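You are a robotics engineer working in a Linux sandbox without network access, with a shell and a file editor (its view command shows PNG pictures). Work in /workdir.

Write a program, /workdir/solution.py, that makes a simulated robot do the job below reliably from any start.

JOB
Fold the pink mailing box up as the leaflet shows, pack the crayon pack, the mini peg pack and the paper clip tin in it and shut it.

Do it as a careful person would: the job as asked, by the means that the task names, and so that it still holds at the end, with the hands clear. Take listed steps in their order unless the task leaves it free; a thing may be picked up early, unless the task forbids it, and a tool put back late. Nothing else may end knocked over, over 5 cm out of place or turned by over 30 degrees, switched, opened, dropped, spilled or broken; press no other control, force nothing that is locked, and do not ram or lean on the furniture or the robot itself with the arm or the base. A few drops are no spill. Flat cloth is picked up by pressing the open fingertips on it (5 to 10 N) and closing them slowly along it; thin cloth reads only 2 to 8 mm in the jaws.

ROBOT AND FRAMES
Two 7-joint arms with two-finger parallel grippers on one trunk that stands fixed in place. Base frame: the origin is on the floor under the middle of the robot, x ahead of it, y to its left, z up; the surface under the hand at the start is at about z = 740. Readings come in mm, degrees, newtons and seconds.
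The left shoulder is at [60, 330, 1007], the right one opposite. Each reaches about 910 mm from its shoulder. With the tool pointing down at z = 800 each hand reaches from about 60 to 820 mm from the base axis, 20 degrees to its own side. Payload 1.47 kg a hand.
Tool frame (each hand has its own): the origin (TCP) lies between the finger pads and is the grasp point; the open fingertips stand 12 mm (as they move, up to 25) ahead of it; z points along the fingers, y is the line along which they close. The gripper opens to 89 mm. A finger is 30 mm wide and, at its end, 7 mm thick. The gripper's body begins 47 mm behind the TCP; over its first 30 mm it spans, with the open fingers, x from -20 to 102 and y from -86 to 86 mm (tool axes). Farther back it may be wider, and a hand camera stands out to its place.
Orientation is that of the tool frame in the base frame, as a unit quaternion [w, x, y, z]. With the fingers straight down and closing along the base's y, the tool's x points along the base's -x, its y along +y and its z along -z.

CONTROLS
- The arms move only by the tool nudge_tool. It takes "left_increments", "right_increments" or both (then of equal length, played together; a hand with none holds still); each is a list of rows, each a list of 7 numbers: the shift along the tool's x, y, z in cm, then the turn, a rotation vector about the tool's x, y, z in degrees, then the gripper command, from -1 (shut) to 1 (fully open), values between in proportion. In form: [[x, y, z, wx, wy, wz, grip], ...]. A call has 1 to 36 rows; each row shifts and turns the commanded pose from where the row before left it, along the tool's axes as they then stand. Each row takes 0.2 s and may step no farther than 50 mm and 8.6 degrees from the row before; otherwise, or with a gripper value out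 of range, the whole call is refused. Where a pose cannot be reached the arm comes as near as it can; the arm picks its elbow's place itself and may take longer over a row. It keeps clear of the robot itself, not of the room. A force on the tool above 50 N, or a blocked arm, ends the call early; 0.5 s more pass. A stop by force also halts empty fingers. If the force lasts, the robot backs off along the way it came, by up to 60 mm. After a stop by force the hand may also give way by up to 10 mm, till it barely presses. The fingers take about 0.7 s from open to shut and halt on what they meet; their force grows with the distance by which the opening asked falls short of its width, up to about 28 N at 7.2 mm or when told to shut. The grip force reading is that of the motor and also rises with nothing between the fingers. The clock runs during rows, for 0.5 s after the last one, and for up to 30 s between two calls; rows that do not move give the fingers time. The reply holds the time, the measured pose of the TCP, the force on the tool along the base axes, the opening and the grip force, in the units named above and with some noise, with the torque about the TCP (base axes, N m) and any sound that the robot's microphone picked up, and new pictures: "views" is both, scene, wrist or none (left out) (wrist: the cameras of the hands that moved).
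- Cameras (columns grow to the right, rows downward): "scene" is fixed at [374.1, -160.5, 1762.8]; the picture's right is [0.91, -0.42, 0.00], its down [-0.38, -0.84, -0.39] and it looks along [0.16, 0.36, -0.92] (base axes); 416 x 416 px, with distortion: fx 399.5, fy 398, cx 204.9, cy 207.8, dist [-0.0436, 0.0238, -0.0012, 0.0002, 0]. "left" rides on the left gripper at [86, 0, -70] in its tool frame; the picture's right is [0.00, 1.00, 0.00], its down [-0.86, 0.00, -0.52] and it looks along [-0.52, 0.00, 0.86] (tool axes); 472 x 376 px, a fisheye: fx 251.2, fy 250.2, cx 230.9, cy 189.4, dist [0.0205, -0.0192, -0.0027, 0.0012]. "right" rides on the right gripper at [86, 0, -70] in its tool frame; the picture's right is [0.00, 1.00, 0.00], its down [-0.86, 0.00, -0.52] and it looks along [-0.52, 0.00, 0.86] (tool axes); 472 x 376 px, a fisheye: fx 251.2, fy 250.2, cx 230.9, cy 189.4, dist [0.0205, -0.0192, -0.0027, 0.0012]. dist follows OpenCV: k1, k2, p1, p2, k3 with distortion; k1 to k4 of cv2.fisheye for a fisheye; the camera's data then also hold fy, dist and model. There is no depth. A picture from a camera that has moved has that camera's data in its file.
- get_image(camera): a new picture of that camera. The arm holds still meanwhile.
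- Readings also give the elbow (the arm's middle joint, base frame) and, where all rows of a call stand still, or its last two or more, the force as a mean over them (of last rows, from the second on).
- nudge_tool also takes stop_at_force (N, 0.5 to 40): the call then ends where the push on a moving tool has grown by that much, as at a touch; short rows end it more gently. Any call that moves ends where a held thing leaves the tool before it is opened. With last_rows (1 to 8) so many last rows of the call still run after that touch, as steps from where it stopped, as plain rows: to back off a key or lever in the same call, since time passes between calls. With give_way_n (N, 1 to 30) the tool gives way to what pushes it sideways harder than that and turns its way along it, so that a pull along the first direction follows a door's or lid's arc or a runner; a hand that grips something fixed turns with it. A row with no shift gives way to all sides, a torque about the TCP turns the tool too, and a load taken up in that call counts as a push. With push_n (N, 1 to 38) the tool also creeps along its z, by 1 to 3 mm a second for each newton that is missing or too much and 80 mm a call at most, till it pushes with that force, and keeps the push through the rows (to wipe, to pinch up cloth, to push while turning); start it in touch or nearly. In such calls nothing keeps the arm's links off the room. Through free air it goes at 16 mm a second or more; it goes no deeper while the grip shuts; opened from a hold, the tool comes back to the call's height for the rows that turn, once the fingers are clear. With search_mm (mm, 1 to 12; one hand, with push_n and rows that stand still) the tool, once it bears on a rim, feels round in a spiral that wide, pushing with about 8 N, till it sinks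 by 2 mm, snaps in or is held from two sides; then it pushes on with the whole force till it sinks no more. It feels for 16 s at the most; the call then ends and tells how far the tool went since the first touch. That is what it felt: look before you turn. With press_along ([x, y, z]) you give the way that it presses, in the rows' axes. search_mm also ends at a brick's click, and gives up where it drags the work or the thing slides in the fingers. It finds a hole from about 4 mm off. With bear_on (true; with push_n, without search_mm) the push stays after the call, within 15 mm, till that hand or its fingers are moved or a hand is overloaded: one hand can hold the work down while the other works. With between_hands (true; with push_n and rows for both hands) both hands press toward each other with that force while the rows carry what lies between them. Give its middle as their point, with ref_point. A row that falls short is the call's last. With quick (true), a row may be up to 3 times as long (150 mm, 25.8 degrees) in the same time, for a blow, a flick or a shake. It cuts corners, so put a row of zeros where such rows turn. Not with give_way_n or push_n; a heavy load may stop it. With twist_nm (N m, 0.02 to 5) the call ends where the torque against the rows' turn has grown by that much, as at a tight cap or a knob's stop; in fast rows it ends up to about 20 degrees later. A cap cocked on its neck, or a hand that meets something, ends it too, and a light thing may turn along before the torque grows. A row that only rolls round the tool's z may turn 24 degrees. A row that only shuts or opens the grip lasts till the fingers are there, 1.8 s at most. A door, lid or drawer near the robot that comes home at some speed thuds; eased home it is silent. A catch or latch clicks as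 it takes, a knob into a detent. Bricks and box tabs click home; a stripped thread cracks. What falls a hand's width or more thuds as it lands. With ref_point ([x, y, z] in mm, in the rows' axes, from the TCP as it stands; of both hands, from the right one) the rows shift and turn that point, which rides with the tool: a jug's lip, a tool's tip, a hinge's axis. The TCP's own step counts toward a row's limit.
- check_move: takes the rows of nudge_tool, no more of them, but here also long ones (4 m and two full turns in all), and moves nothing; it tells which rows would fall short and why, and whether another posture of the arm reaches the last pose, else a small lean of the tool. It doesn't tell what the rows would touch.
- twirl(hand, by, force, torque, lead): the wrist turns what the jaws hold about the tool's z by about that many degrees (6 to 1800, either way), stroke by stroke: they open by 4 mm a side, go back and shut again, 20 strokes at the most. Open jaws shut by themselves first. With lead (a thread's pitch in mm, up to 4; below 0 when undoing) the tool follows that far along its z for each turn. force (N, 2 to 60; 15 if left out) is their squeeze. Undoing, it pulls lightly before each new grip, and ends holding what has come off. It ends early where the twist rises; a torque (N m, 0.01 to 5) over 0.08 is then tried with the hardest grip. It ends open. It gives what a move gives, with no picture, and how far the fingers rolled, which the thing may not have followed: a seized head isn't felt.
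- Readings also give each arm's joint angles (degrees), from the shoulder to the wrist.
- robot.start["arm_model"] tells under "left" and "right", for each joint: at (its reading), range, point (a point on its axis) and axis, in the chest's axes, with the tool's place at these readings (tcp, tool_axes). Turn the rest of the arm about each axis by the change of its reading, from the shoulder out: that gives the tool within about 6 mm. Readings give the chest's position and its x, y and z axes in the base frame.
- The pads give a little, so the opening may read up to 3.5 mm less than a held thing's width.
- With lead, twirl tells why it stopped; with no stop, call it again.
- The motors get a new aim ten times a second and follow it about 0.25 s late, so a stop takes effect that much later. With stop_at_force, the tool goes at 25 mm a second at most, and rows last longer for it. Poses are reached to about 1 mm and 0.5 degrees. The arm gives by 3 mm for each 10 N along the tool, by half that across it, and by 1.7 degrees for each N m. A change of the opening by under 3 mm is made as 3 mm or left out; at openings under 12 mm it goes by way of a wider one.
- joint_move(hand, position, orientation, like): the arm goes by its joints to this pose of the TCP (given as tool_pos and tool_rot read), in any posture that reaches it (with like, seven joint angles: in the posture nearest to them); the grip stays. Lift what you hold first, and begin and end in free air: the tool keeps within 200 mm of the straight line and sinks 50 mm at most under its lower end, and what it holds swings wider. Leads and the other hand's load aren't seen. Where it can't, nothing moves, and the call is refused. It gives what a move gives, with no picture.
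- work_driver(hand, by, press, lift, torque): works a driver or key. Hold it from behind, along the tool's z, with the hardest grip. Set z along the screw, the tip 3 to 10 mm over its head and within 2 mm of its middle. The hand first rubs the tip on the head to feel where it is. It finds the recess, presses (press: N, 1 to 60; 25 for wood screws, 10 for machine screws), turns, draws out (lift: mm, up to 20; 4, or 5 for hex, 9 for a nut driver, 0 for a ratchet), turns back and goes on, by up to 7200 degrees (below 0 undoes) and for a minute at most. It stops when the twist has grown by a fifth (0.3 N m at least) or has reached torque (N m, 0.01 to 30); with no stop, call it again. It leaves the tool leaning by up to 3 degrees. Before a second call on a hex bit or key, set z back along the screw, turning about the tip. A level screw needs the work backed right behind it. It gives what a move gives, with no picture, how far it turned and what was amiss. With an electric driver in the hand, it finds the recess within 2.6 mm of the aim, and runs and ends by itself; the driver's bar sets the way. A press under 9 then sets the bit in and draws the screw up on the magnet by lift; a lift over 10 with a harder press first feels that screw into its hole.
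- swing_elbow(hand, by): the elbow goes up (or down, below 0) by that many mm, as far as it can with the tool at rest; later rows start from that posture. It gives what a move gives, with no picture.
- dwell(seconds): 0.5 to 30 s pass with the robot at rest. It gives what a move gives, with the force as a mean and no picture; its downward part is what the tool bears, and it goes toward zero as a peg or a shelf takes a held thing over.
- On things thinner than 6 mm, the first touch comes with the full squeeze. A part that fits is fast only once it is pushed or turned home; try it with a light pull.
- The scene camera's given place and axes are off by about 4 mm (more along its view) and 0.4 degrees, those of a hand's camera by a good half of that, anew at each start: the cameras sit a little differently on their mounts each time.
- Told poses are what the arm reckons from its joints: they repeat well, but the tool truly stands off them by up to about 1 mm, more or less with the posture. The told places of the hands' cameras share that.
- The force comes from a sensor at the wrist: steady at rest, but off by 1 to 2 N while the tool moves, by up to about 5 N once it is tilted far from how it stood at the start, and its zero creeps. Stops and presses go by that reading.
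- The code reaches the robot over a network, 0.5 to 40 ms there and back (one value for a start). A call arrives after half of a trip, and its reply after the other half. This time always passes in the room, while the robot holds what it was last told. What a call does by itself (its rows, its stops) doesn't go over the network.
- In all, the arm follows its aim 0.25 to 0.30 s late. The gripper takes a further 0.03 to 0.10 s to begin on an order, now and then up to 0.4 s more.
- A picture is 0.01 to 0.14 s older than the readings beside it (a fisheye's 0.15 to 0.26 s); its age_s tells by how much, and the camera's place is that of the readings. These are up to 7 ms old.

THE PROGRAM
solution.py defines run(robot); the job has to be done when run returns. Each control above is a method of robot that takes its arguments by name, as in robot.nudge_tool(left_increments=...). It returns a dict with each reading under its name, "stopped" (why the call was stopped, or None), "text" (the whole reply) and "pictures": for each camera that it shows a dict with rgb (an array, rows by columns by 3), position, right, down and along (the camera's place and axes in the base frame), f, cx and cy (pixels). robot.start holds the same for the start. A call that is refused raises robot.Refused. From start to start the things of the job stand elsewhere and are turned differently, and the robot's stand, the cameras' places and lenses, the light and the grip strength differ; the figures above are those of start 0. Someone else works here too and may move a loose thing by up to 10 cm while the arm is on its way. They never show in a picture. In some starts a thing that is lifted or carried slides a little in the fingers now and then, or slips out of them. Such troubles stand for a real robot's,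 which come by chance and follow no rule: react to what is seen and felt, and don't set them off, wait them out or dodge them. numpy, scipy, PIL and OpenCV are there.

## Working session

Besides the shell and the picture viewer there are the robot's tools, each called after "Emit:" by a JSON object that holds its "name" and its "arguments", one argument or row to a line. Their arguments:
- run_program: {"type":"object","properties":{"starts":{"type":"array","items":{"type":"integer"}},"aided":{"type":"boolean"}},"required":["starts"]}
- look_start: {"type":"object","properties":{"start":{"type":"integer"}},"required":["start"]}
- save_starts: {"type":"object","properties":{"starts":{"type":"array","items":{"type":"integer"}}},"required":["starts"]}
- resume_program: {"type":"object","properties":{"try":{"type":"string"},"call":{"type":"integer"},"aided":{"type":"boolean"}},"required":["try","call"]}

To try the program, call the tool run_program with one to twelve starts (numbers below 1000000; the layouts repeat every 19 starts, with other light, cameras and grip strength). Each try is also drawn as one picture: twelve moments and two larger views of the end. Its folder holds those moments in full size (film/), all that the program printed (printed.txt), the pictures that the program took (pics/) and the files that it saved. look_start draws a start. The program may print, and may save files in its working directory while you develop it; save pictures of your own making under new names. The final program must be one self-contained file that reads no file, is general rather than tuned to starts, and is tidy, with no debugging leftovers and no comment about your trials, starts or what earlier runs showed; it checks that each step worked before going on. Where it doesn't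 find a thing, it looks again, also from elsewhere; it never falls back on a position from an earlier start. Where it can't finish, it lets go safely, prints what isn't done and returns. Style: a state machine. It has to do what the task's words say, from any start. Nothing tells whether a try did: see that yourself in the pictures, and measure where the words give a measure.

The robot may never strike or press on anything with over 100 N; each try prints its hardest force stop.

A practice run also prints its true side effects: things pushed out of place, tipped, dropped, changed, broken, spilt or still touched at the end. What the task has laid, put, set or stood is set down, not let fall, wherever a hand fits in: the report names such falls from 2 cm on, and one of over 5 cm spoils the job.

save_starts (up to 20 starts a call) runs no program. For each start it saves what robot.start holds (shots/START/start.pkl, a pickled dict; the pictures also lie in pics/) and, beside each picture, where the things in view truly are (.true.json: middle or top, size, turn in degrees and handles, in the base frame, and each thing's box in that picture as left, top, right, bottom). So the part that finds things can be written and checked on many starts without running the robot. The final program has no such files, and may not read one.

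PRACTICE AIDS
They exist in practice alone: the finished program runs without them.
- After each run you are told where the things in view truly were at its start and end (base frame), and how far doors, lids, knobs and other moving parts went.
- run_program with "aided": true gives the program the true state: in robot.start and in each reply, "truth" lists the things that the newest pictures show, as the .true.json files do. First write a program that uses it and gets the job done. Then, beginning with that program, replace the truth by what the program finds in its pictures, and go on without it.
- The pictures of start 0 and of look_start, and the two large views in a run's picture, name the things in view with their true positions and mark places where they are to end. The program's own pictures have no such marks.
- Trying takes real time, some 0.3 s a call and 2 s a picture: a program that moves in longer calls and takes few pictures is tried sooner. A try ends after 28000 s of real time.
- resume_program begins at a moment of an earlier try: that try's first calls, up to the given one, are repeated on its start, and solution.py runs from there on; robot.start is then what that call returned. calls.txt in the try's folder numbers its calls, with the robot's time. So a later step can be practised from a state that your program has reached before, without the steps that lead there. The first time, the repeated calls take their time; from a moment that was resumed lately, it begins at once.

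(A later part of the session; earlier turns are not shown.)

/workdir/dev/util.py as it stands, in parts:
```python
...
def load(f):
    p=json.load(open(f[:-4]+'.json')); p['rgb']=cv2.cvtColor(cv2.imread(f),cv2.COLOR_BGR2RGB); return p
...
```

```bash
cd /workdir; ls; ls dev runs; cat dev/lib1.py; cat dev/fold1.py; cat dev/e5.py dev/e6.py
```

```text
__pycache__
dev
pics
runs
shots
solution.py
start0
v
dev:
cam.py
e1.py
e2.py
e3.py
e4.py
e5.py
e6.py
fold1.py
kin.py
lib0.py
lib1.py
mk.sh
t1.py
t2.py
util.py

runs:
002_start1
003_start11
004_start11
005_start11
006_start11
007_start11
008_start11
009_start11
010_start11
011_start11
012_start11
013_start11
014_start11
015_start11
import numpy as np, cv2, json, time
from scipy.spatial.transform import Rotation as Rot
np.set_printoptions(precision=1, suppress=True, linewidth=200)
def q2R(q): return Rot.from_quat([q[1],q[2],q[3],q[0]]).as_matrix()
def R2q(R):
    q=Rot.from_matrix(R).as_quat(); return [float(q[3]),float(q[0]),float(q[1]),float(q[2])]
def rv(axis,deg):
    a=np.array(axis,float); return Rot.from_rotvec(a/np.linalg.norm(a)*np.radians(deg)).as_matrix()
def unit(v):
    v=np.array(v,float); return v/np.linalg.norm(v)
def V(*a): return np.array(a,float)
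EX,EY,EZ=np.eye(3)
def sind(a): return np.sin(np.radians(a))
def cosd(a): return np.cos(np.radians(a))
def down(phi): return rv(EZ,phi)@np.diag([1.,-1,-1])   # camera side toward azimuth phi
def lean(R,az,deg): return rv([-sind(az),cosd(az),0],deg)@R   # wrist leans toward azimuth az
def tipz(w): return float(np.interp(w,[0,11,22,45,67,89],[24.4,25,25.1,23.4,19.5,12.2]))
def gcmd(w): return float(np.clip(w/44.5-1,-1,1))
OTHER={'left':'right','right':'left'}
class Bot:
    def __init__(s,robot):
        s.r=robot; s.last=robot.start; s.truth={}
        s.grip={h:(-1. if robot.start[h+'_width']<1 else gcmd(robot.start[h+'_width'])) for h in OTHER}
        s.take(robot.start); s.cmd={h:s.pose(h) for h in OTHER}; s.n=0
    def take(s,rep):
        if 'left_tool_pos' in rep: s.last=rep
        for t in rep.get('truth',[]) or []: s.truth[t['name'].replace('pink mailing box ','')]=t
        snd=[l for l in rep['text'].split('\n') if 'sound' in l.lower() or 'heard' in l.lower()]
        if snd: print('   SOUND',snd)
        return rep
    def pose(s,h): return np.array(s.last[h+'_tool_pos'],float), q2R(s.last[h+'_tool_rot'])
    def force(s,h): return np.array(s.last[h+'_contact_force'],float)
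    def expand(s,h,way,step,ang):
        p,R=s.cmd[h]; g=s.grip[h]; out=[]
        for w in way:
            p1=p if w[0] is None else np.array(w[0],float); R1=R if w[1] is None else w[1]
            if len(w)>2 and w[2] is not None: g=w[2]
            r=Rot.from_matrix(R.T@R1).as_rotvec(degrees=True)
            n=max(1,int(np.ceil(max(np.linalg.norm(p1-p)/step,np.linalg.norm(r)/ang)-1e-6)))
            for i in range(1,n+1): out.append((p+(p1-p)*i/n,R@Rot.from_rotvec(r*i/n,degrees=True).as_matrix(),g))
            p,R=p1,R1
        return out
    def play(s,tracks,**kw):
        n=max(len(t) for t in tracks.values())
        tracks={h:t+[t[-1]]*(n-len(t)) for h,t in tracks.items()}
        args={}
        for h,t in tracks.items():
            p,R=s.cmd[h]; rows=[]
            for p1,R1,g in t[:36]:
                rows.append([float(x) for x in [*(R.T@(p1-p)/10),*Rot.from_matrix(R.T@R1).as_rotvec(degrees=True),g]]); p,R=p1,R1
            args[h+'_increments']=rows; s.cmd[h]=(p,R); s.grip[h]=g
        rep=s.take(s.r.nudge_tool(**args,**kw)); s.n+=1
        why=rep['stopped']; done=36
        for h in tracks:
            p,R=s.pose(h); e=np.linalg.norm(s.cmd[h][0]-p); er=np.degrees(Rot.from_matrix(R.T@s.cmd[h][1]).magnitude())
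            if why or 'push_n' in kw or 'give_way_n' in kw: s.cmd[h]=(p,R)
            elif (e>2 or er>1.) and np.linalg.norm(s.force(h))<2.5:
                if e>20 or er>3: print('   OFF',h,round(e,1),round(er,1),rep['text'].split('clock')[0][:300])
                s.cmd[h]=(p,R)
        if why:
            if 'as was asked' not in why and 'left the tool' not in why: print('   STOP',why)
            if 'left the tool' not in why: return rep
            done=int(why.split('row ')[1].split()[0])-1
        if done<n: return s.play({h:s.expand(h,t[done:],48,8.4) for h,t in tracks.items()},**kw)
        return rep
    def go(s,h,way,step=40.,ang=8.,**kw): return s.play({h:s.expand(h,way,step,ang)},**kw)
    def both(s,ways,step=40.,ang=8.,**kw): return s.play({h:s.expand(h,w,step,ang) for h,w in ways.items()},**kw)
    def jmove(s,h,p,R,like=None):
        kw={} if like is None else {'like':[float(x) for x in like]}
        rep=s.take(s.r.joint_move(hand=h,position=[float(x) for x in p],orientation=R2q(R),**kw)); s.n+=1
        s.cmd[h]=s.pose(h)
        if rep['stopped']: print('   STOP',rep['stopped'])
        return rep
    def pic(s,cam):
        rep=s.take(s.r.get_image(camera=cam)); s.n+=1; return rep['pictures'][cam]
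    def box(s):
        t=s.truth['pink mailing box']; c=np.array(t['centre'],float); c[2]=740
        return c,rv(EZ,t['yaw']-90)
    def angles(s,names=None):
        ab=lambda n:''.join(w[0] for w in n.split()).upper()
        return ' '.join('%s=%.0f'%(ab(t['name'][17:]),t['now']) for t in sorted(s.last.get('truth',[]),key=lambda t:t['name']) if 'now' in t and abs(t['now'])>=1.5)
    def show(s,h,tag='',B=None,c=None):
        p=s.pose(h)[0]; F=s.force(h)
        if B is not None: p=B.T@(p-c); F=B.T@F
        t=s.truth.get('pink mailing box',{})
        print(s.n,tag,h[0],'p',p,'F',F,'w',s.last[h+'_width'],'|',s.angles(),t.get('centre'),t.get('yaw'),t.get('tilt'))
    def J(s,h): print('   J',h,s.last[h+'_joint angles'],s.last[h+'_elbow'])
    def hold(s,h,p,R,n=15):
        s.go(h,[(p+8*EZ,R)])
        s.go(h,[(p-10*EZ,R)],step=2,stop_at_force=2)
        s.go(h,[(None,None)]*6,push_n=n,bear_on=True,press_along=[float(x) for x in -R.T@EZ])
SIDE={'left':1,'right':-1}
HAND={1:'left',-1:'right'}
CL=24.4
def az_of(v): return np.degrees(np.arctan2(v[1],v[0]))
class Job(Bot):
    def __init__(s,robot):
        super().__init__(robot); s.locate()
    def locate(s):
        s.c,s.B=s.box()
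        ref={'right side':(0,86.5),'left side':(0,-86.5),'back wall':(-66.5,0),'front wall':(66.5,0)}
        names=[t['name'][17:] for t in s.last['truth']]
        P=[(ref[n],s.truth[n]['pivot'][:2]) for n in ref if n in names]+[((0,0),s.c[:2])]
        if len(P)>=3:
            A=np.array([p[0] for p in P],float); Q=np.array([p[1] for p in P],float); a=A-A.mean(0); q=Q-Q.mean(0)
            th=np.degrees(np.arctan2((a[:,0]*q[:,1]-a[:,1]*q[:,0]).sum(),(a*q).sum()))
            s.B=rv(EZ,th); s.c[:2]=Q.mean(0)-s.B[:2,:2]@A.mean(0)
    def T(s,p,R,off=(0,0,CL)): return (s.c+s.B@(V(*p)-R@V(*off)),s.B@R)
    def tip(s,h,off=(0,0,CL)):
        p,R=s.pose(h); return s.B.T@(p+R@V(*off)-s.c)
    def log(s,h,tag,off=(0,0,CL)):
        t=s.truth['pink mailing box']
        print(s.n,tag,s.tip(h,off),'F',s.B.T@s.force(h),s.angles(),'@',[int(x) for x in t['centre']],int(t['yaw']),t['tilt'] or '')
    def rise(s,h,z=150):
        p,R=s.cmd[h]
        if p[2]<740+z: s.go(h,[(p-R[:,2]*20,None),(V(*(p-R[:,2]*20)[:2],740+z),None)])
    def away(s,h):
        s.rise(h); s.go(h,[(V(s.c[0]-30,s.c[1]+SIDE[h]*290,940),down(0))])
    def over(s,h,p,R,g=-1,z=140):
        s.rise(h,z); s.go(h,[(V(p[0],p[1],max(p[2],740+z)),R,g)])
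    def press(s,h,p,R,off,n,g=-1):
        P,Q=s.T(p,R,off); s.over(h,P,Q,g); s.hold(h,P,Q,n)
    def scoop(s,h,hinge,out,L,top=45,n=12,phi=None):
        hinge=V(*hinge); out=V(*out); az=az_of(out)
        R=lean(down(phi),az,12); w=30; sg=np.sign(R[:,1]@out); off=(0,sg*w/2,tipz(w))
        P,Q=s.T(hinge+out*(L+7),R,off)
        s.over(h,P,Q,gcmd(w)); s.go(h,[(P+EZ*8,Q)])
        s.go(h,[(P-EZ*8,Q)],step=2,stop_at_force=2)
        s.go(h,[(s.cmd[h][0]-s.B@out*14,None)],step=1,stop_at_force=2); s.log(h,'edge',off)
        al=lambda a:[float(x) for x in R.T@(-out*cosd(a)-EZ*sind(a))]
        s.go(h,[(None,None)]*4,push_n=n,press_along=al(0))
        a0=0
        for a1 in (top*.27,top*.62,top):
            p0=s.cmd[h][0]
            way=[(p0+s.B@(out*L*(cosd(a)-cosd(a0))+EZ*L*(sind(a)-sind(a0))),None) for a in np.linspace(a0,a1,8)[1:]]
            s.go(h,way,push_n=n,press_along=al((a0+a1)/2)); a0=a1
        s.log(h,'scooped',off)
        s.go(h,[(s.cmd[h][0]+s.B@(out*30+EZ*5),None)],step=8)
    def bend(s,h,hinge,out,L,top,phi,r=40,tilt=40,wait=8,a0=12):
        hinge=V(*hinge); out=V(*out); az=az_of(out)
        R=lean(down(phi),az,tilt); sg=np.sign(R[:,1]@out); off=(0,-sg*6.2,CL)
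        def P(a,r=r): return s.T(hinge+out*(r*cosd(a)+1.5*sind(a))+EZ*(r*sind(a)-1.5*cosd(a)),R,off)
        start=s.T(hinge+out*(L+8)+EZ*9,R,off)
        s.go(h,[(start[0]+EZ*30,start[1],-1),start])
        s.go(h,[P(a) for a in np.linspace(a0+4,top,int((top-a0)/8)+1)]+[(None,None)]*2,step=10); s.log(h,'bent',off)
        if wait: s.take(s.r.dwell(seconds=wait))
        s.go(h,[P(a) for a in np.linspace(top,50,8)]+[P(45,L+20)],step=12); s.log(h,'rest',off)
    def side(s,sg):
        h=HAND[sg]; o=OTHER[h]
        s.away(h)
        s.press(o,(0,-sg*35,3),lean(down(0),-sg*90,10),(0,sg*6.2,CL),30); s.locate()
        s.scoop(h,(0,sg*86.5,1.5),(0,sg,0),52,phi=0)
        s.bend(h,(0,sg*86.5,1.5),(0,sg,0),52,128,phi=0)
        s.away(h)
    def ear(s,sg,fr,top=150,wait=5):
        h=HAND[sg]; R=lean(down(0),az_of(V(fr,sg)),24)
        corners=np.array([R@V(x,y,0) for x in (-15,15) for y in (-6.2,6.2)])
        def P(psi,r=46):
            d=V(fr*cosd(psi),-sg*sind(psi),0); n=V(-fr*sind(psi),-sg*cosd(psi),0)
            k=corners[np.argmax(corners@n)]; reach=k@n
            z=np.interp(psi,[20,70],[13,22]); r=np.interp(psi,[0,90],[40,38])
            return s.T(V(fr*63.5,sg*(86.5+3),z)+r*d-n*(1.5+reach),R)
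        p0=P(-25)
        s.over(h,*p0); s.go(h,[p0])
        for a0,a1 in [(-25,20),(20,45),(45,90),(90,top)]:
            s.go(h,[P(a) for a in np.linspace(a0,a1,int((a1-a0)/8)+2)[1:]],step=10); s.log(h,'ear%d'%a1)
        s.take(s.r.dwell(seconds=wait))
        s.go(h,[P(a) for a in np.linspace(top,60,9)],step=12); s.rise(h); s.log(h,'rest')

    def pad(s,a,z,lam,w,phi,b=0):
        """leading (inner) finger's pad tip edge at (a,b,z), hand leaning lam toward +a"""
        R=lean(down(phi),0,lam); sg=np.sign(R[0,1])
        return s.T((a,b,z),R,(0,-sg*w/2,tipz(w)))+(gcmd(w),)
def run(robot):
    s=Job(robot)
    s.both({'left':[(V(430,290,990),down(-135),-1),(None,down(0))],'right':[(V(430,-290,990),down(100),-1),(None,down(0))]})
    s.go('right',[(V(480,-30,1080),lean(down(0),0,-15),1)]); s.pic('right'); print(len(s.last['truth']))
    s.locate()
    s.side(-1); s.locate(); s.side(1); s.locate()
    for sg in (-1,1):
        o=OTHER[HAND[sg]]
        s.away(HAND[sg])
        s.press(o,(-140,0,3),down(0),(0,0,tipz(60)),20,gcmd(60))
        s.locate(); s.ear(sg,1)
        s.away(HAND[sg])
        s.press(o,(130,0,3),down(0),(0,0,tipz(60)),20,gcmd(60))
        s.locate(); s.ear(sg,-1)
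    s.away('left'); s.away('right'); print('calls',s.n)
def run(robot):
    s=Job(robot); h='right'
    s.press('left',(-45,0,3),lean(down(90),180,35),(0,-6.2,CL),30); s.locate(); s.log('left','hold'); s.J('left')
    s.scoop(h,(66.5,0,1.5),(1,0,0),110.5,top=28,n=9,phi=-90); s.J(h); s.log(h,'rel')
    R=lean(down(-90),0,25); sg=np.sign(R[0,1]); off=(0,-sg*6.2,CL)
    P=lambda a,r:s.T((66.5+r*cosd(a)+1.5*sind(a),0,1.5+r*sind(a)-1.5*cosd(a)),R,off)
    st=s.T((184,0,7),R,off)
    s.go(h,[(st[0]+EZ*30,st[1],-1),st])
    for a0,a1 in [(4,30),(30,60),(60,75),(75,90)]:
        s.go(h,[P(a,np.interp(a,[4,30,60],[100,98,92])) for a in np.linspace(a0,a1,6)],step=10); s.log(h,'up%d'%a1,off)
    s.pic('right'); s.pic('left'); s.pic('scene')
    for g in (20,40,60,80):
        s.go(h,[s.T((65-35*sind(g)+1.5*cosd(g),0,57+35*cosd(g)+1.5*sind(g)),R,off)],step=4); s.log(h,'roll%d'%g,off)
    s.pic('right'); s.pic('left'); s.pic('scene'); print(s.n)
```

```bash
cd /workdir; cat dev/cam.py dev/kin.py dev/util.py dev/mk.sh; ls shots/11 shots/11/pics; cat shots/11/pics/*scene*.true.json | head -c 5000
```

```text
def project(pic,P):
    P=np.asarray(P,float); d=P-np.array(pic['position'],float)
    x=d@np.array(pic['right']); y=d@np.array(pic['down']); z=d@np.array(pic['along'])
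    k=list(pic['dist'])
    if pic['model']=='fisheye':
        r=np.hypot(x,y)+1e-9; t=np.arctan2(r,z); t2=t*t
        s=t*(1+t2*(k[0]+t2*(k[1]+t2*(k[2]+t2*k[3]))))/r
        a,b=x*s,y*s; ok=t<1.12
    else:
        zz=np.maximum(z,1e-6); a=x/zz; b=y/zz; r2=a*a+b*b; ok=(z>1)&(r2<1.2); r2=np.minimum(r2,2)
        s=1+r2*(k[0]+r2*(k[1]+r2*k[4]))
        a,b=a*s+2*k[2]*a*b+k[3]*(r2+2*a*a), b*s+k[2]*(r2+2*b*b)+2*k[3]*a*b
    u=pic['f']*a+pic['cx']; v=pic['fy']*b+pic['cy']
    h,w=pic['rgb'].shape[:2]
    return u,v,ok&(u>=0)&(u<=w-1)&(v>=0)&(v<=h-1)
def warp(pic,P):
    u,v,ok=project(pic,P)
    im=cv2.remap(np.ascontiguousarray(pic['rgb']),u.astype(np.float32),v.astype(np.float32),cv2.INTER_CUBIC)
    im[~ok]=0
    return im,ok
class Arm:
    def __init__(s,start,h):
        m=start['arm_model'][h]; C=np.array(start['chest axes'],float).T; o=np.array(start['chest position'],float)
        s.at=np.array(m['at'],float); s.rng=np.array(m['range'],float)
        s.pt=np.array(m['point'],float)@C.T+o; s.ax=np.array([unit(a) for a in m['axis']])@C.T
        s.tcp=C@np.array(m['tcp'],float)+o; s.R0=C@np.array(m['tool_axes'],float).T
    def fk(s,q):
        R=np.eye(3); t=np.zeros(3); pts=[]; axs=[]
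        for i in range(7):
            pts.append(R@s.pt[i]+t); axs.append(R@s.ax[i])
            Ri=Rot.from_rotvec(s.ax[i]*np.radians(q[i]-s.at[i])).as_matrix()
            t=R@(s.pt[i]-Ri@s.pt[i])+t; R=R@Ri
        return R@s.tcp+t,R@s.R0,np.array(pts),np.array(axs)
    def ik(s,p,R,q0,qn=None,it=200):
        q=np.array(q0,float); qn=q.copy() if qn is None else np.array(qn,float)
        for k in range(it):
            pp,RR,pts,axs=s.fk(q)
            e=np.r_[(p-pp)/300,Rot.from_matrix(R@RR.T).as_rotvec()]
            J=np.vstack([np.cross(axs,pp-pts).T/300,axs.T])
            Ji=J.T@np.linalg.inv(J@J.T+1e-4*np.eye(6))
            w=np.array([1,0,3,0,.5,0,0])
            dq=Ji@e+0.1*(np.eye(7)-Ji@J)@(w*np.radians(qn-q))
            dq*=min(1,0.3/(np.abs(dq).max()+1e-9))
            q=np.clip(q+np.degrees(dq),s.rng[:,0]+2,s.rng[:,1]-2)
            if np.abs(dq).max()<1e-4: break
        return q,np.linalg.norm(e)*300
exec(open('/workdir/dev/lib0.py').read()); exec(open('/workdir/dev/cam.py').read())
import glob,pickle,sys,os
def load(f):
    p=json.load(open(f[:-4]+'.json')); p['rgb']=cv2.cvtColor(cv2.imread(f),cv2.COLOR_BGR2RGB); return p
def save(n,im): cv2.imwrite('/workdir/v/'+n+'.png',cv2.cvtColor(im,cv2.COLOR_RGB2BGR))
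def tile(ims,n):
    H=max(i.shape[0] for i in ims); Wd=max(i.shape[1] for i in ims)
    ims=[np.pad(i,((0,H-i.shape[0]),(0,Wd-i.shape[1]),(0,0))) for i in ims]
    while len(ims)%n: ims.append(ims[0]*0)
    return np.vstack([np.hstack(ims[r:r+n]) for r in range(0,len(ims),n)])
#!/bin/bash
cd /workdir/dev; cat "$@" > /workdir/solution.py; python3 -m py_compile /workdir/solution.py && echo built
shots/11:
pics
start.pkl

shots/11/pics:
000_left.json
000_left.png
000_left.true.json
000_right.json
000_right.png
000_right.true.json
000_scene.json
000_scene.png
000_scene.true.json
{"time_s": 0.0, "things": [{"name": "pink mailing box", "centre": [465.0, -10.0, 741.0], "size": [173.0, 133.0, 3.0], "yaw": 88.0, "tilt": 0, "foot_top_z": [740.0, 743.0], "box": [203, 219, 293, 300]}, {"name": "crayon pack", "centre": [601.0, -243.0, 748.0], "size": [92.0, 44.0, 16.0], "yaw": 169.0, "tilt": 0, "foot_top_z": [740.0, 756.0]}, {"name": "pink mailing box inside", "top": [463.0, -10.0, 743.0], "size": [146.0, 96.0], "yaw": 88.0}, {"name": "mini peg pack", "centre": [699.0, 345.0, 748.0], "size": [62.0, 40.0, 16.0], "yaw": 152.0, "tilt": 0, "foot_top_z": [740.0, 756.0], "box": [48, 313, 79, 350]}, {"name": "paper clip tin", "centre": [719.0, -213.0, 748.0], "size": [48.0, 48.0, 16.0], "yaw": 115.0, "tilt": 0, "foot_top_z": [740.0, 756.0], "box": [190, 153, 206, 169]}, {"name": "pink mailing box right side", "centre": [469.0, 103.0, 741.0], "moves": "turns", "axis": [1.0, -0.04, 0.0], "pivot": [468.0, 77.0, 741.0], "now": -0.0, "shut_open": [90.0, 0.0], "box": [191, 271, 255, 318]}, {"name": "pink mailing box right back ear", "centre": [377.0, 106.0, 741.0], "handles": [[354.0, 103.0, 741.0]], "moves": "turns", "axis": [0.04, 1.0, 0.0], "pivot": [406.0, 106.0, 741.0], "now": 0.0, "shut_open":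 [90.0, 0.0], "box": [244, 299, 281, 327]}, {"name": "pink mailing box left side", "centre": [461.0, -123.0, 741.0], "moves": "turns", "axis": [-1.0, 0.04, 0.0], "pivot": [462.0, -96.0, 741.0], "now": -0.0, "shut_open": [90.0, 0.0], "box": [245, 206, 302, 242]}, {"name": "pink mailing box right front ear", "centre": [561.0, 100.0, 741.0], "handles": [[584.0, 95.0, 741.0]], "moves": "turns", "axis": [-0.04, -1.0, 0.0], "pivot": [532.0, 102.0, 741.0], "now": -0.0, "shut_open": [90.0, 0.0], "box": [172, 260, 203, 287]}, {"name": "pink mailing box left back ear", "centre": [368.0, -119.0, 741.0], "handles": [[346.0, -108.0, 741.0]], "moves": "turns", "axis": [0.04, 1.0, 0.0], "pivot": [398.0, -121.0, 741.0], "now": 0.0, "shut_open": [90.0, 0.0], "box": [292, 228, 323, 253]}, {"name": "pink mailing box back wall", "centre": [372.0, -6.0, 741.0], "moves": "turns", "axis": [0.04, 1.0, 0.0], "pivot": [398.0, -7.0, 741.0], "now": -0.0, "shut_open": [90.0, 0.0], "box": [257, 243, 314, 312]}, {"name": "pink mailing box right lid wing", "centre": [284.0, 98.0, 741.0], "handles": [[272.0, 116.0, 741.0]], "moves": "turns", "axis": [1.0, -0.04, 0.0], "pivot": [287.0, 79.0, 741.0], "now": 0.0, "shut_open": [90.0, 0.0], "box": [282, 311, 333, 352]}, {"name": "pink mailing box left front ear", "centre": [553.0, -126.0, 741.0], "handles": [[576.0, -116.0, 741.0]], "moves": "turns", "axis": [-0.04, -1.0, 0.0], "pivot": [524.0, -126.0, 741.0], "now": -0.0, "shut_open": [90.0, 0.0]}, {"name": "pink mailing box front wall", "centre": [558.0, -13.0, 741.0], "moves": "turns", "axis": [-0.04, -1.0, 0.0], "pivot": [531.0, -12.0, 741.0], "now": -0.0, "shut_open": [90.0, 0.0], "box": [183, 223, 235, 270]}, {"name": "pink mailing box left lid wing", "centre": [277.0, -105.0, 741.0], "handles": [[264.0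, -122.0, 741.0]], "moves": "turns", "axis": [-1.0, 0.04, 0.0], "pivot": [281.0, -85.0, 741.0], "now": 0.0, "shut_open": [90.0, 0.0], "box": [316, 251, 353, 271]}, {"name": "pink mailing box wall top", "centre": [588.0, -14.0, 741.0], "moves": "turns", "axis": [-0.04, -1.0, 0.0], "pivot": [584.0, -14.0, 741.0], "now": -0.0, "shut_open": [90.0, 0.0], "box": [182, 232, 204, 258]}]}
```

View /workdir/start0/pics/000_scene.png

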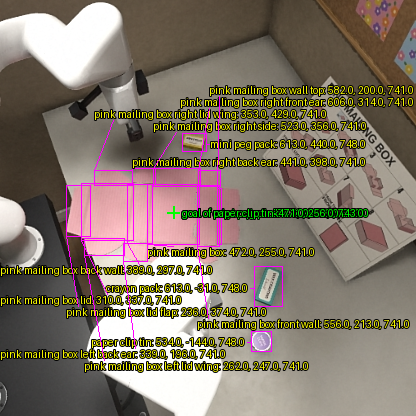

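```bash
cd /workdir; ls -la v | tail -40; ls runs/015_start11 runs/015_start11/film; cat > /tmp/lay.py <<'E'
import json,glob
for s in range(19):
    T={}
    for c in ('scene','left','right'):
        for t in json.load(open(f'/workdir/shots/{s}/pics/000_{c}.true.json'))['things']: T[t['name']]=t
    b=T['pink mailing box']
    o=[(n[:6],[int(x) for x in t['centre'][:2]]) for n,t in T.items() if 'pink' not in n]
    print(s,[int(x) for x in b['centre'][:2]],int((b['yaw']-90+180)%360-180),o)
E
python3 /tmp/lay.py
```

```text
total 11304
drwxr-xr-x 2 agent agent    4096 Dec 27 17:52 .
drwxr-xr-x 9 agent agent    4096 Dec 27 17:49 ..
-rw-r--r-- 1 agent agent 1922183 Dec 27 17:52 a.png
-rw-r--r-- 1 agent agent 2994979 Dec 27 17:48 all_a.png
-rw-r--r-- 1 agent agent 1868672 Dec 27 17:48 all_b.png
-rw-r--r-- 1 agent agent 1533470 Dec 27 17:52 b.png
-rw-r--r-- 1 agent agent  934444 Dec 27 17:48 s0_left.png
-rw-r--r-- 1 agent agent 1221841 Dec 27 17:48 s0_right.png
-rw-r--r-- 1 agent agent 1070858 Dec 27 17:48 s0_scene.png
runs/015_start11:
calls.txt
film
film.png
pics
printed.txt
solution.py

runs/015_start11/film:
00_0s.png
01_18s.png
02_38s.png
03_67s.png
04_86s.png
05_107s.png
06_128s.png
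07_152s.png
08_181s.png
09_226s.png
10_266s.png
11_276s.png
0 [472, 255] -27 [('crayon', [613, -31]), ('mini p', [613, 440]), ('paper ', [534, -144])]
1 [503, 45] -6 [('crayon', [651, -227]), ('mini p', [633, 335]), ('paper ', [834, -315]), ('box le', [817, 74])]
2 [573, 132] -83 [('crayon', [728, -230]), ('mini p', [802, 112]), ('paper ', [769, -43])]
3 [575, -143] 2 [('crayon', [505, -380]), ('mini p', [512, 80]), ('paper ', [637, -360])]
4 [529, 113] -32 [('crayon', [619, -254]), ('mini p', [781, 269]), ('paper ', [505, -256])]
5 [603, 44] -15 [('crayon', [783, -307]), ('mini p', [622, 288]), ('paper ', [566, -181])]
6 [471, 188] 47 [('crayon', [665, -104]), ('mini p', [512, 443]), ('paper ', [594, -291])]
7 [611, 41] 11 [('crayon', [851, -145]), ('mini p', [691, 369]), ('paper ', [720, -217])]
8 [583, -61] 24 [('crayon', [815, -297]), ('mini p', [651, 208]), ('paper ', [710, -253])]
9 [535, 209] -7 [('crayon', [569, -238]), ('mini p', [721, 411]), ('paper ', [684, -57])]
10 [453, -26] 122 [('crayon', [502, -369]), ('mini p', [571, 352]), ('paper ', [641, -339])]
11 [465, -10] -2 [('crayon', [601, -243]), ('mini p', [699, 345]), ('paper ', [719, -213])]
12 [487, 77] -67 [('crayon', [574, -441]), ('mini p', [645, 289]), ('paper ', [749, -334])]
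13 [467, -1] 17 [('crayon', [670, -227]), ('mini p', [730, 276]), ('paper ', [743, -54])]
14 [634, 71] 12 [('crayon', [671, -168]), ('mini p', [587, 368]), ('paper ', [610, -335])]
15 [594, 40] -6 [('crayon', [647, -191]), ('mini p', [557, 456]), ('paper ', [742, -158])]
16 [497, 69] -53 [('crayon', [590, -201]), ('mini p', [682, 274]), ('paper ', [675, -126])]
17 [595, 8] -86 [('crayon', [551, -288]), ('mini p', [603, 374]), ('paper ', [866, -221])]
18 [606, 52] -78 [('crayon', [566, -215]), ('mini p', [466, 426]), ('paper ', [442, -239])]
```

View /workdir/runs/015_start11/film.png

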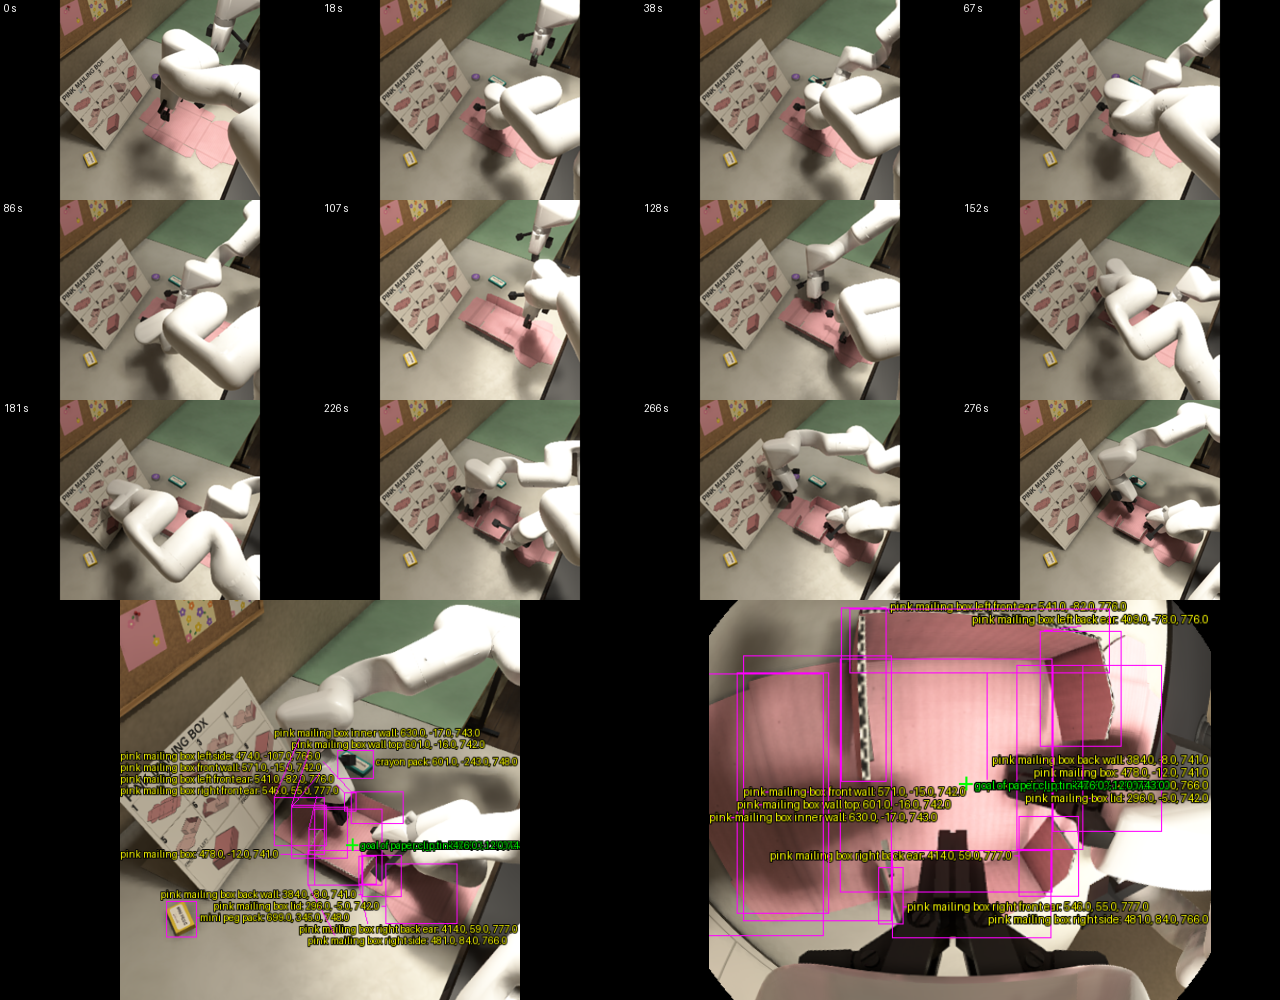

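```bash
cd /workdir; cat runs/015_start11/printed.txt | tail -30; python3 - <<'E'
import pickle,numpy as np
s=pickle.load(open('shots/11/start.pkl','rb'))
print(s.keys()); print(s['arm_model'])
E
```

```text
4 hold [-40.1   0.5   3.7] F [-8.2  5.5 30.6] LBE=84 LFE=85 LS=70 RBE=85 RFE=85 RS=69 @ [476, -10, 741] 88 
   J left [-71.9, -39.2, 125.5, 141.9, 2.2, -5.1, 151.5] [36.2, 118.1, 1215.0]
8 edge [178.1   0.    1.7] F [ 1.7 -0.1  0.4] LBE=84 LFE=85 LS=70 RBE=85 RFE=85 RS=69 @ [477, -11, 741] 88 
12 scooped [157.5  -0.3  54.3] F [ 6.3 -0.5  2.4] FW=12 IW=14 LBE=84 LFE=85 LS=70 RBE=85 RFE=85 RS=69 WT=20 @ [477, -11, 741] 88 
   J right [21.9, 66.0, 11.3, 37.2, -4.1, 87.9, 120.3] [324.0, -213.1, 1078.9]
13 rel [169.2  -0.   59.9] F [0.1 0.  0.2] IW=-2 LBE=84 LFE=85 LS=70 RBE=85 RFE=85 RS=69 WT=3 @ [477, -11, 741] 88 
   OFF right 59.2 11.7 
   OFF right 13.2 11.6 
15 up30 [164.1  -0.7  57.1] F [ 0.1 -0.1  0.2] IW=-2 LBE=84 LFE=85 LS=70 RBE=85 RFE=85 RS=69 WT=3 @ [477, -11, 741] 88 
   OFF right 49.1 11.0 
16 up60 [162.1  -1.1  56.7] F [ 0.1 -0.1  0.3] IW=-2 LBE=84 LFE=85 LS=70 RBE=85 RFE=85 RS=69 WT=3 @ [477, -11, 741] 88 
   OFF right 53.0 7.1 
17 up75 [141.9  -1.   64.9] F [-0.1 -0.1  0.4] IW=-2 LBE=84 LFE=85 LS=70 RBE=85 RFE=85 RS=69 WT=3 @ [477, -11, 741] 88 
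18 up90 [67.8 -0.6 94.1] F [ 0.1 -0.2  0.2] IW=-2 LBE=84 LFE=85 LS=70 RBE=85 RFE=85 RS=69 WT=3 @ [477, -12, 741] 88 
22 roll20 [54.3 -1.  90.8] F [ 0.  -0.1 -0.3] IW=-2 LBE=84 LFE=85 LS=70 RBE=85 RFE=85 RS=69 WT=3 @ [477, -12, 741] 88 
23 roll40 [43.7 -0.8 84.9] F [ 0.  -0.3  0.3] IW=-2 LBE=84 LFE=85 LS=70 RBE=85 RFE=85 RS=69 WT=3 @ [477, -12, 741] 88 
24 roll60 [35.8 -1.3 76.9] F [ 0.1 -0.1  0.3] IW=-2 LBE=84 LFE=85 LS=70 RBE=85 RFE=85 RS=69 WT=3 @ [477, -12, 741] 88 
25 roll80 [31.2 -0.5 65.3] F [ 0.2 -0.1  0.5] IW=-2 LBE=84 LFE=85 LS=70 RBE=85 RFE=85 RS=69 WT=3 @ [478, -12, 741] 88 
28
dict_keys(['stopped', 'text', 'clock', 'left_tool_pos', 'left_tool_rot', 'left_contact_force', 'left_torque', 'left_width', 'left_gripper_force', 'left_joint angles', 'left_elbow', 'right_tool_pos', 'right_tool_rot', 'right_contact_force', 'right_torque', 'right_width', 'right_gripper_force', 'right_joint angles', 'right_elbow', 'chest position', 'chest axes', 'pictures', 'arm_model'])
{'left': {'at': [50.69, -9.28, -21.57, 117.07, -3.53, 71.64, -149.5], 'range': [[-175.0, 175.0], [-116.0, 118.0], [-175.0, 175.0], [-3.0, 181.0], [-175.0, 175.0], [-95.0, 178.0], [-175.0, 175.0]], 'point': [[60.0, 330.0, 0.0], [60.0, 330.0, 0.0], [30.1, 366.6, 289.2], [75.5, 341.5, 297.0], [379.0, 168.3, 262.3], [379.0, 168.3, 262.3], [444.4, 129.7, 165.3]], 'axis': [[0.0, 0.0, -1.0], [0.7738, 0.6335, 0.0], [0.1022, -0.1248, -0.9869], [0.4897, 0.8699, -0.0593], [-0.8175, 0.4817, 0.3157], [0.5075, 0.8617, -0.0008], [0.001, 0.0004, 1.0]], 'slides': [False, False, False, False, False, False, False], 'tcp': [444.3, 129.6, 15.5], 'tool_axes': [[-1.0, -0.0001, 0.001], [-0.0001, 1.0, -0.0004], [-0.001, -0.0004, -1.0]]}, 'right': {'at': [79.88, -31.88, -47.91, 124.46, -23.51, 79.11, -138.67], 'range': [[-175.0, 175.0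], [-116.0, 118.0], [-175.0, 175.0], [-3.0, 181.0], [-175.0, 175.0], [-95.0, 178.0], [-175.0, 175.0]], 'point': [[60.0, -330.0, 0.0], [60.0, -330.0, 0.0], [32.8, -482.3, 248.8], [76.4, -459.8, 267.4], [359.4, -251.9, 272.6], [359.4, -251.9, 272.6], [416.5, -201.7, 175.6]], 'axis': [[0.0, 0.0, 1.0], [-0.9845, 0.1756, 0.0], [-0.0928, -0.5199, 0.8492], [-0.5493, 0.7381, 0.3919], [0.7373, 0.6488, -0.1885], [-0.6606, 0.7507, 0.0001], [0.0002, 0.0003, -1.0]], 'slides': [False, False, False, False, False, False, False], 'tcp': [416.5, -201.6, 25.9], 'tool_axes': [[-1.0, -0.0003, -0.0002], [-0.0003, 1.0, 0.0003], [0.0002, 0.0003, -1.0]]}}
```

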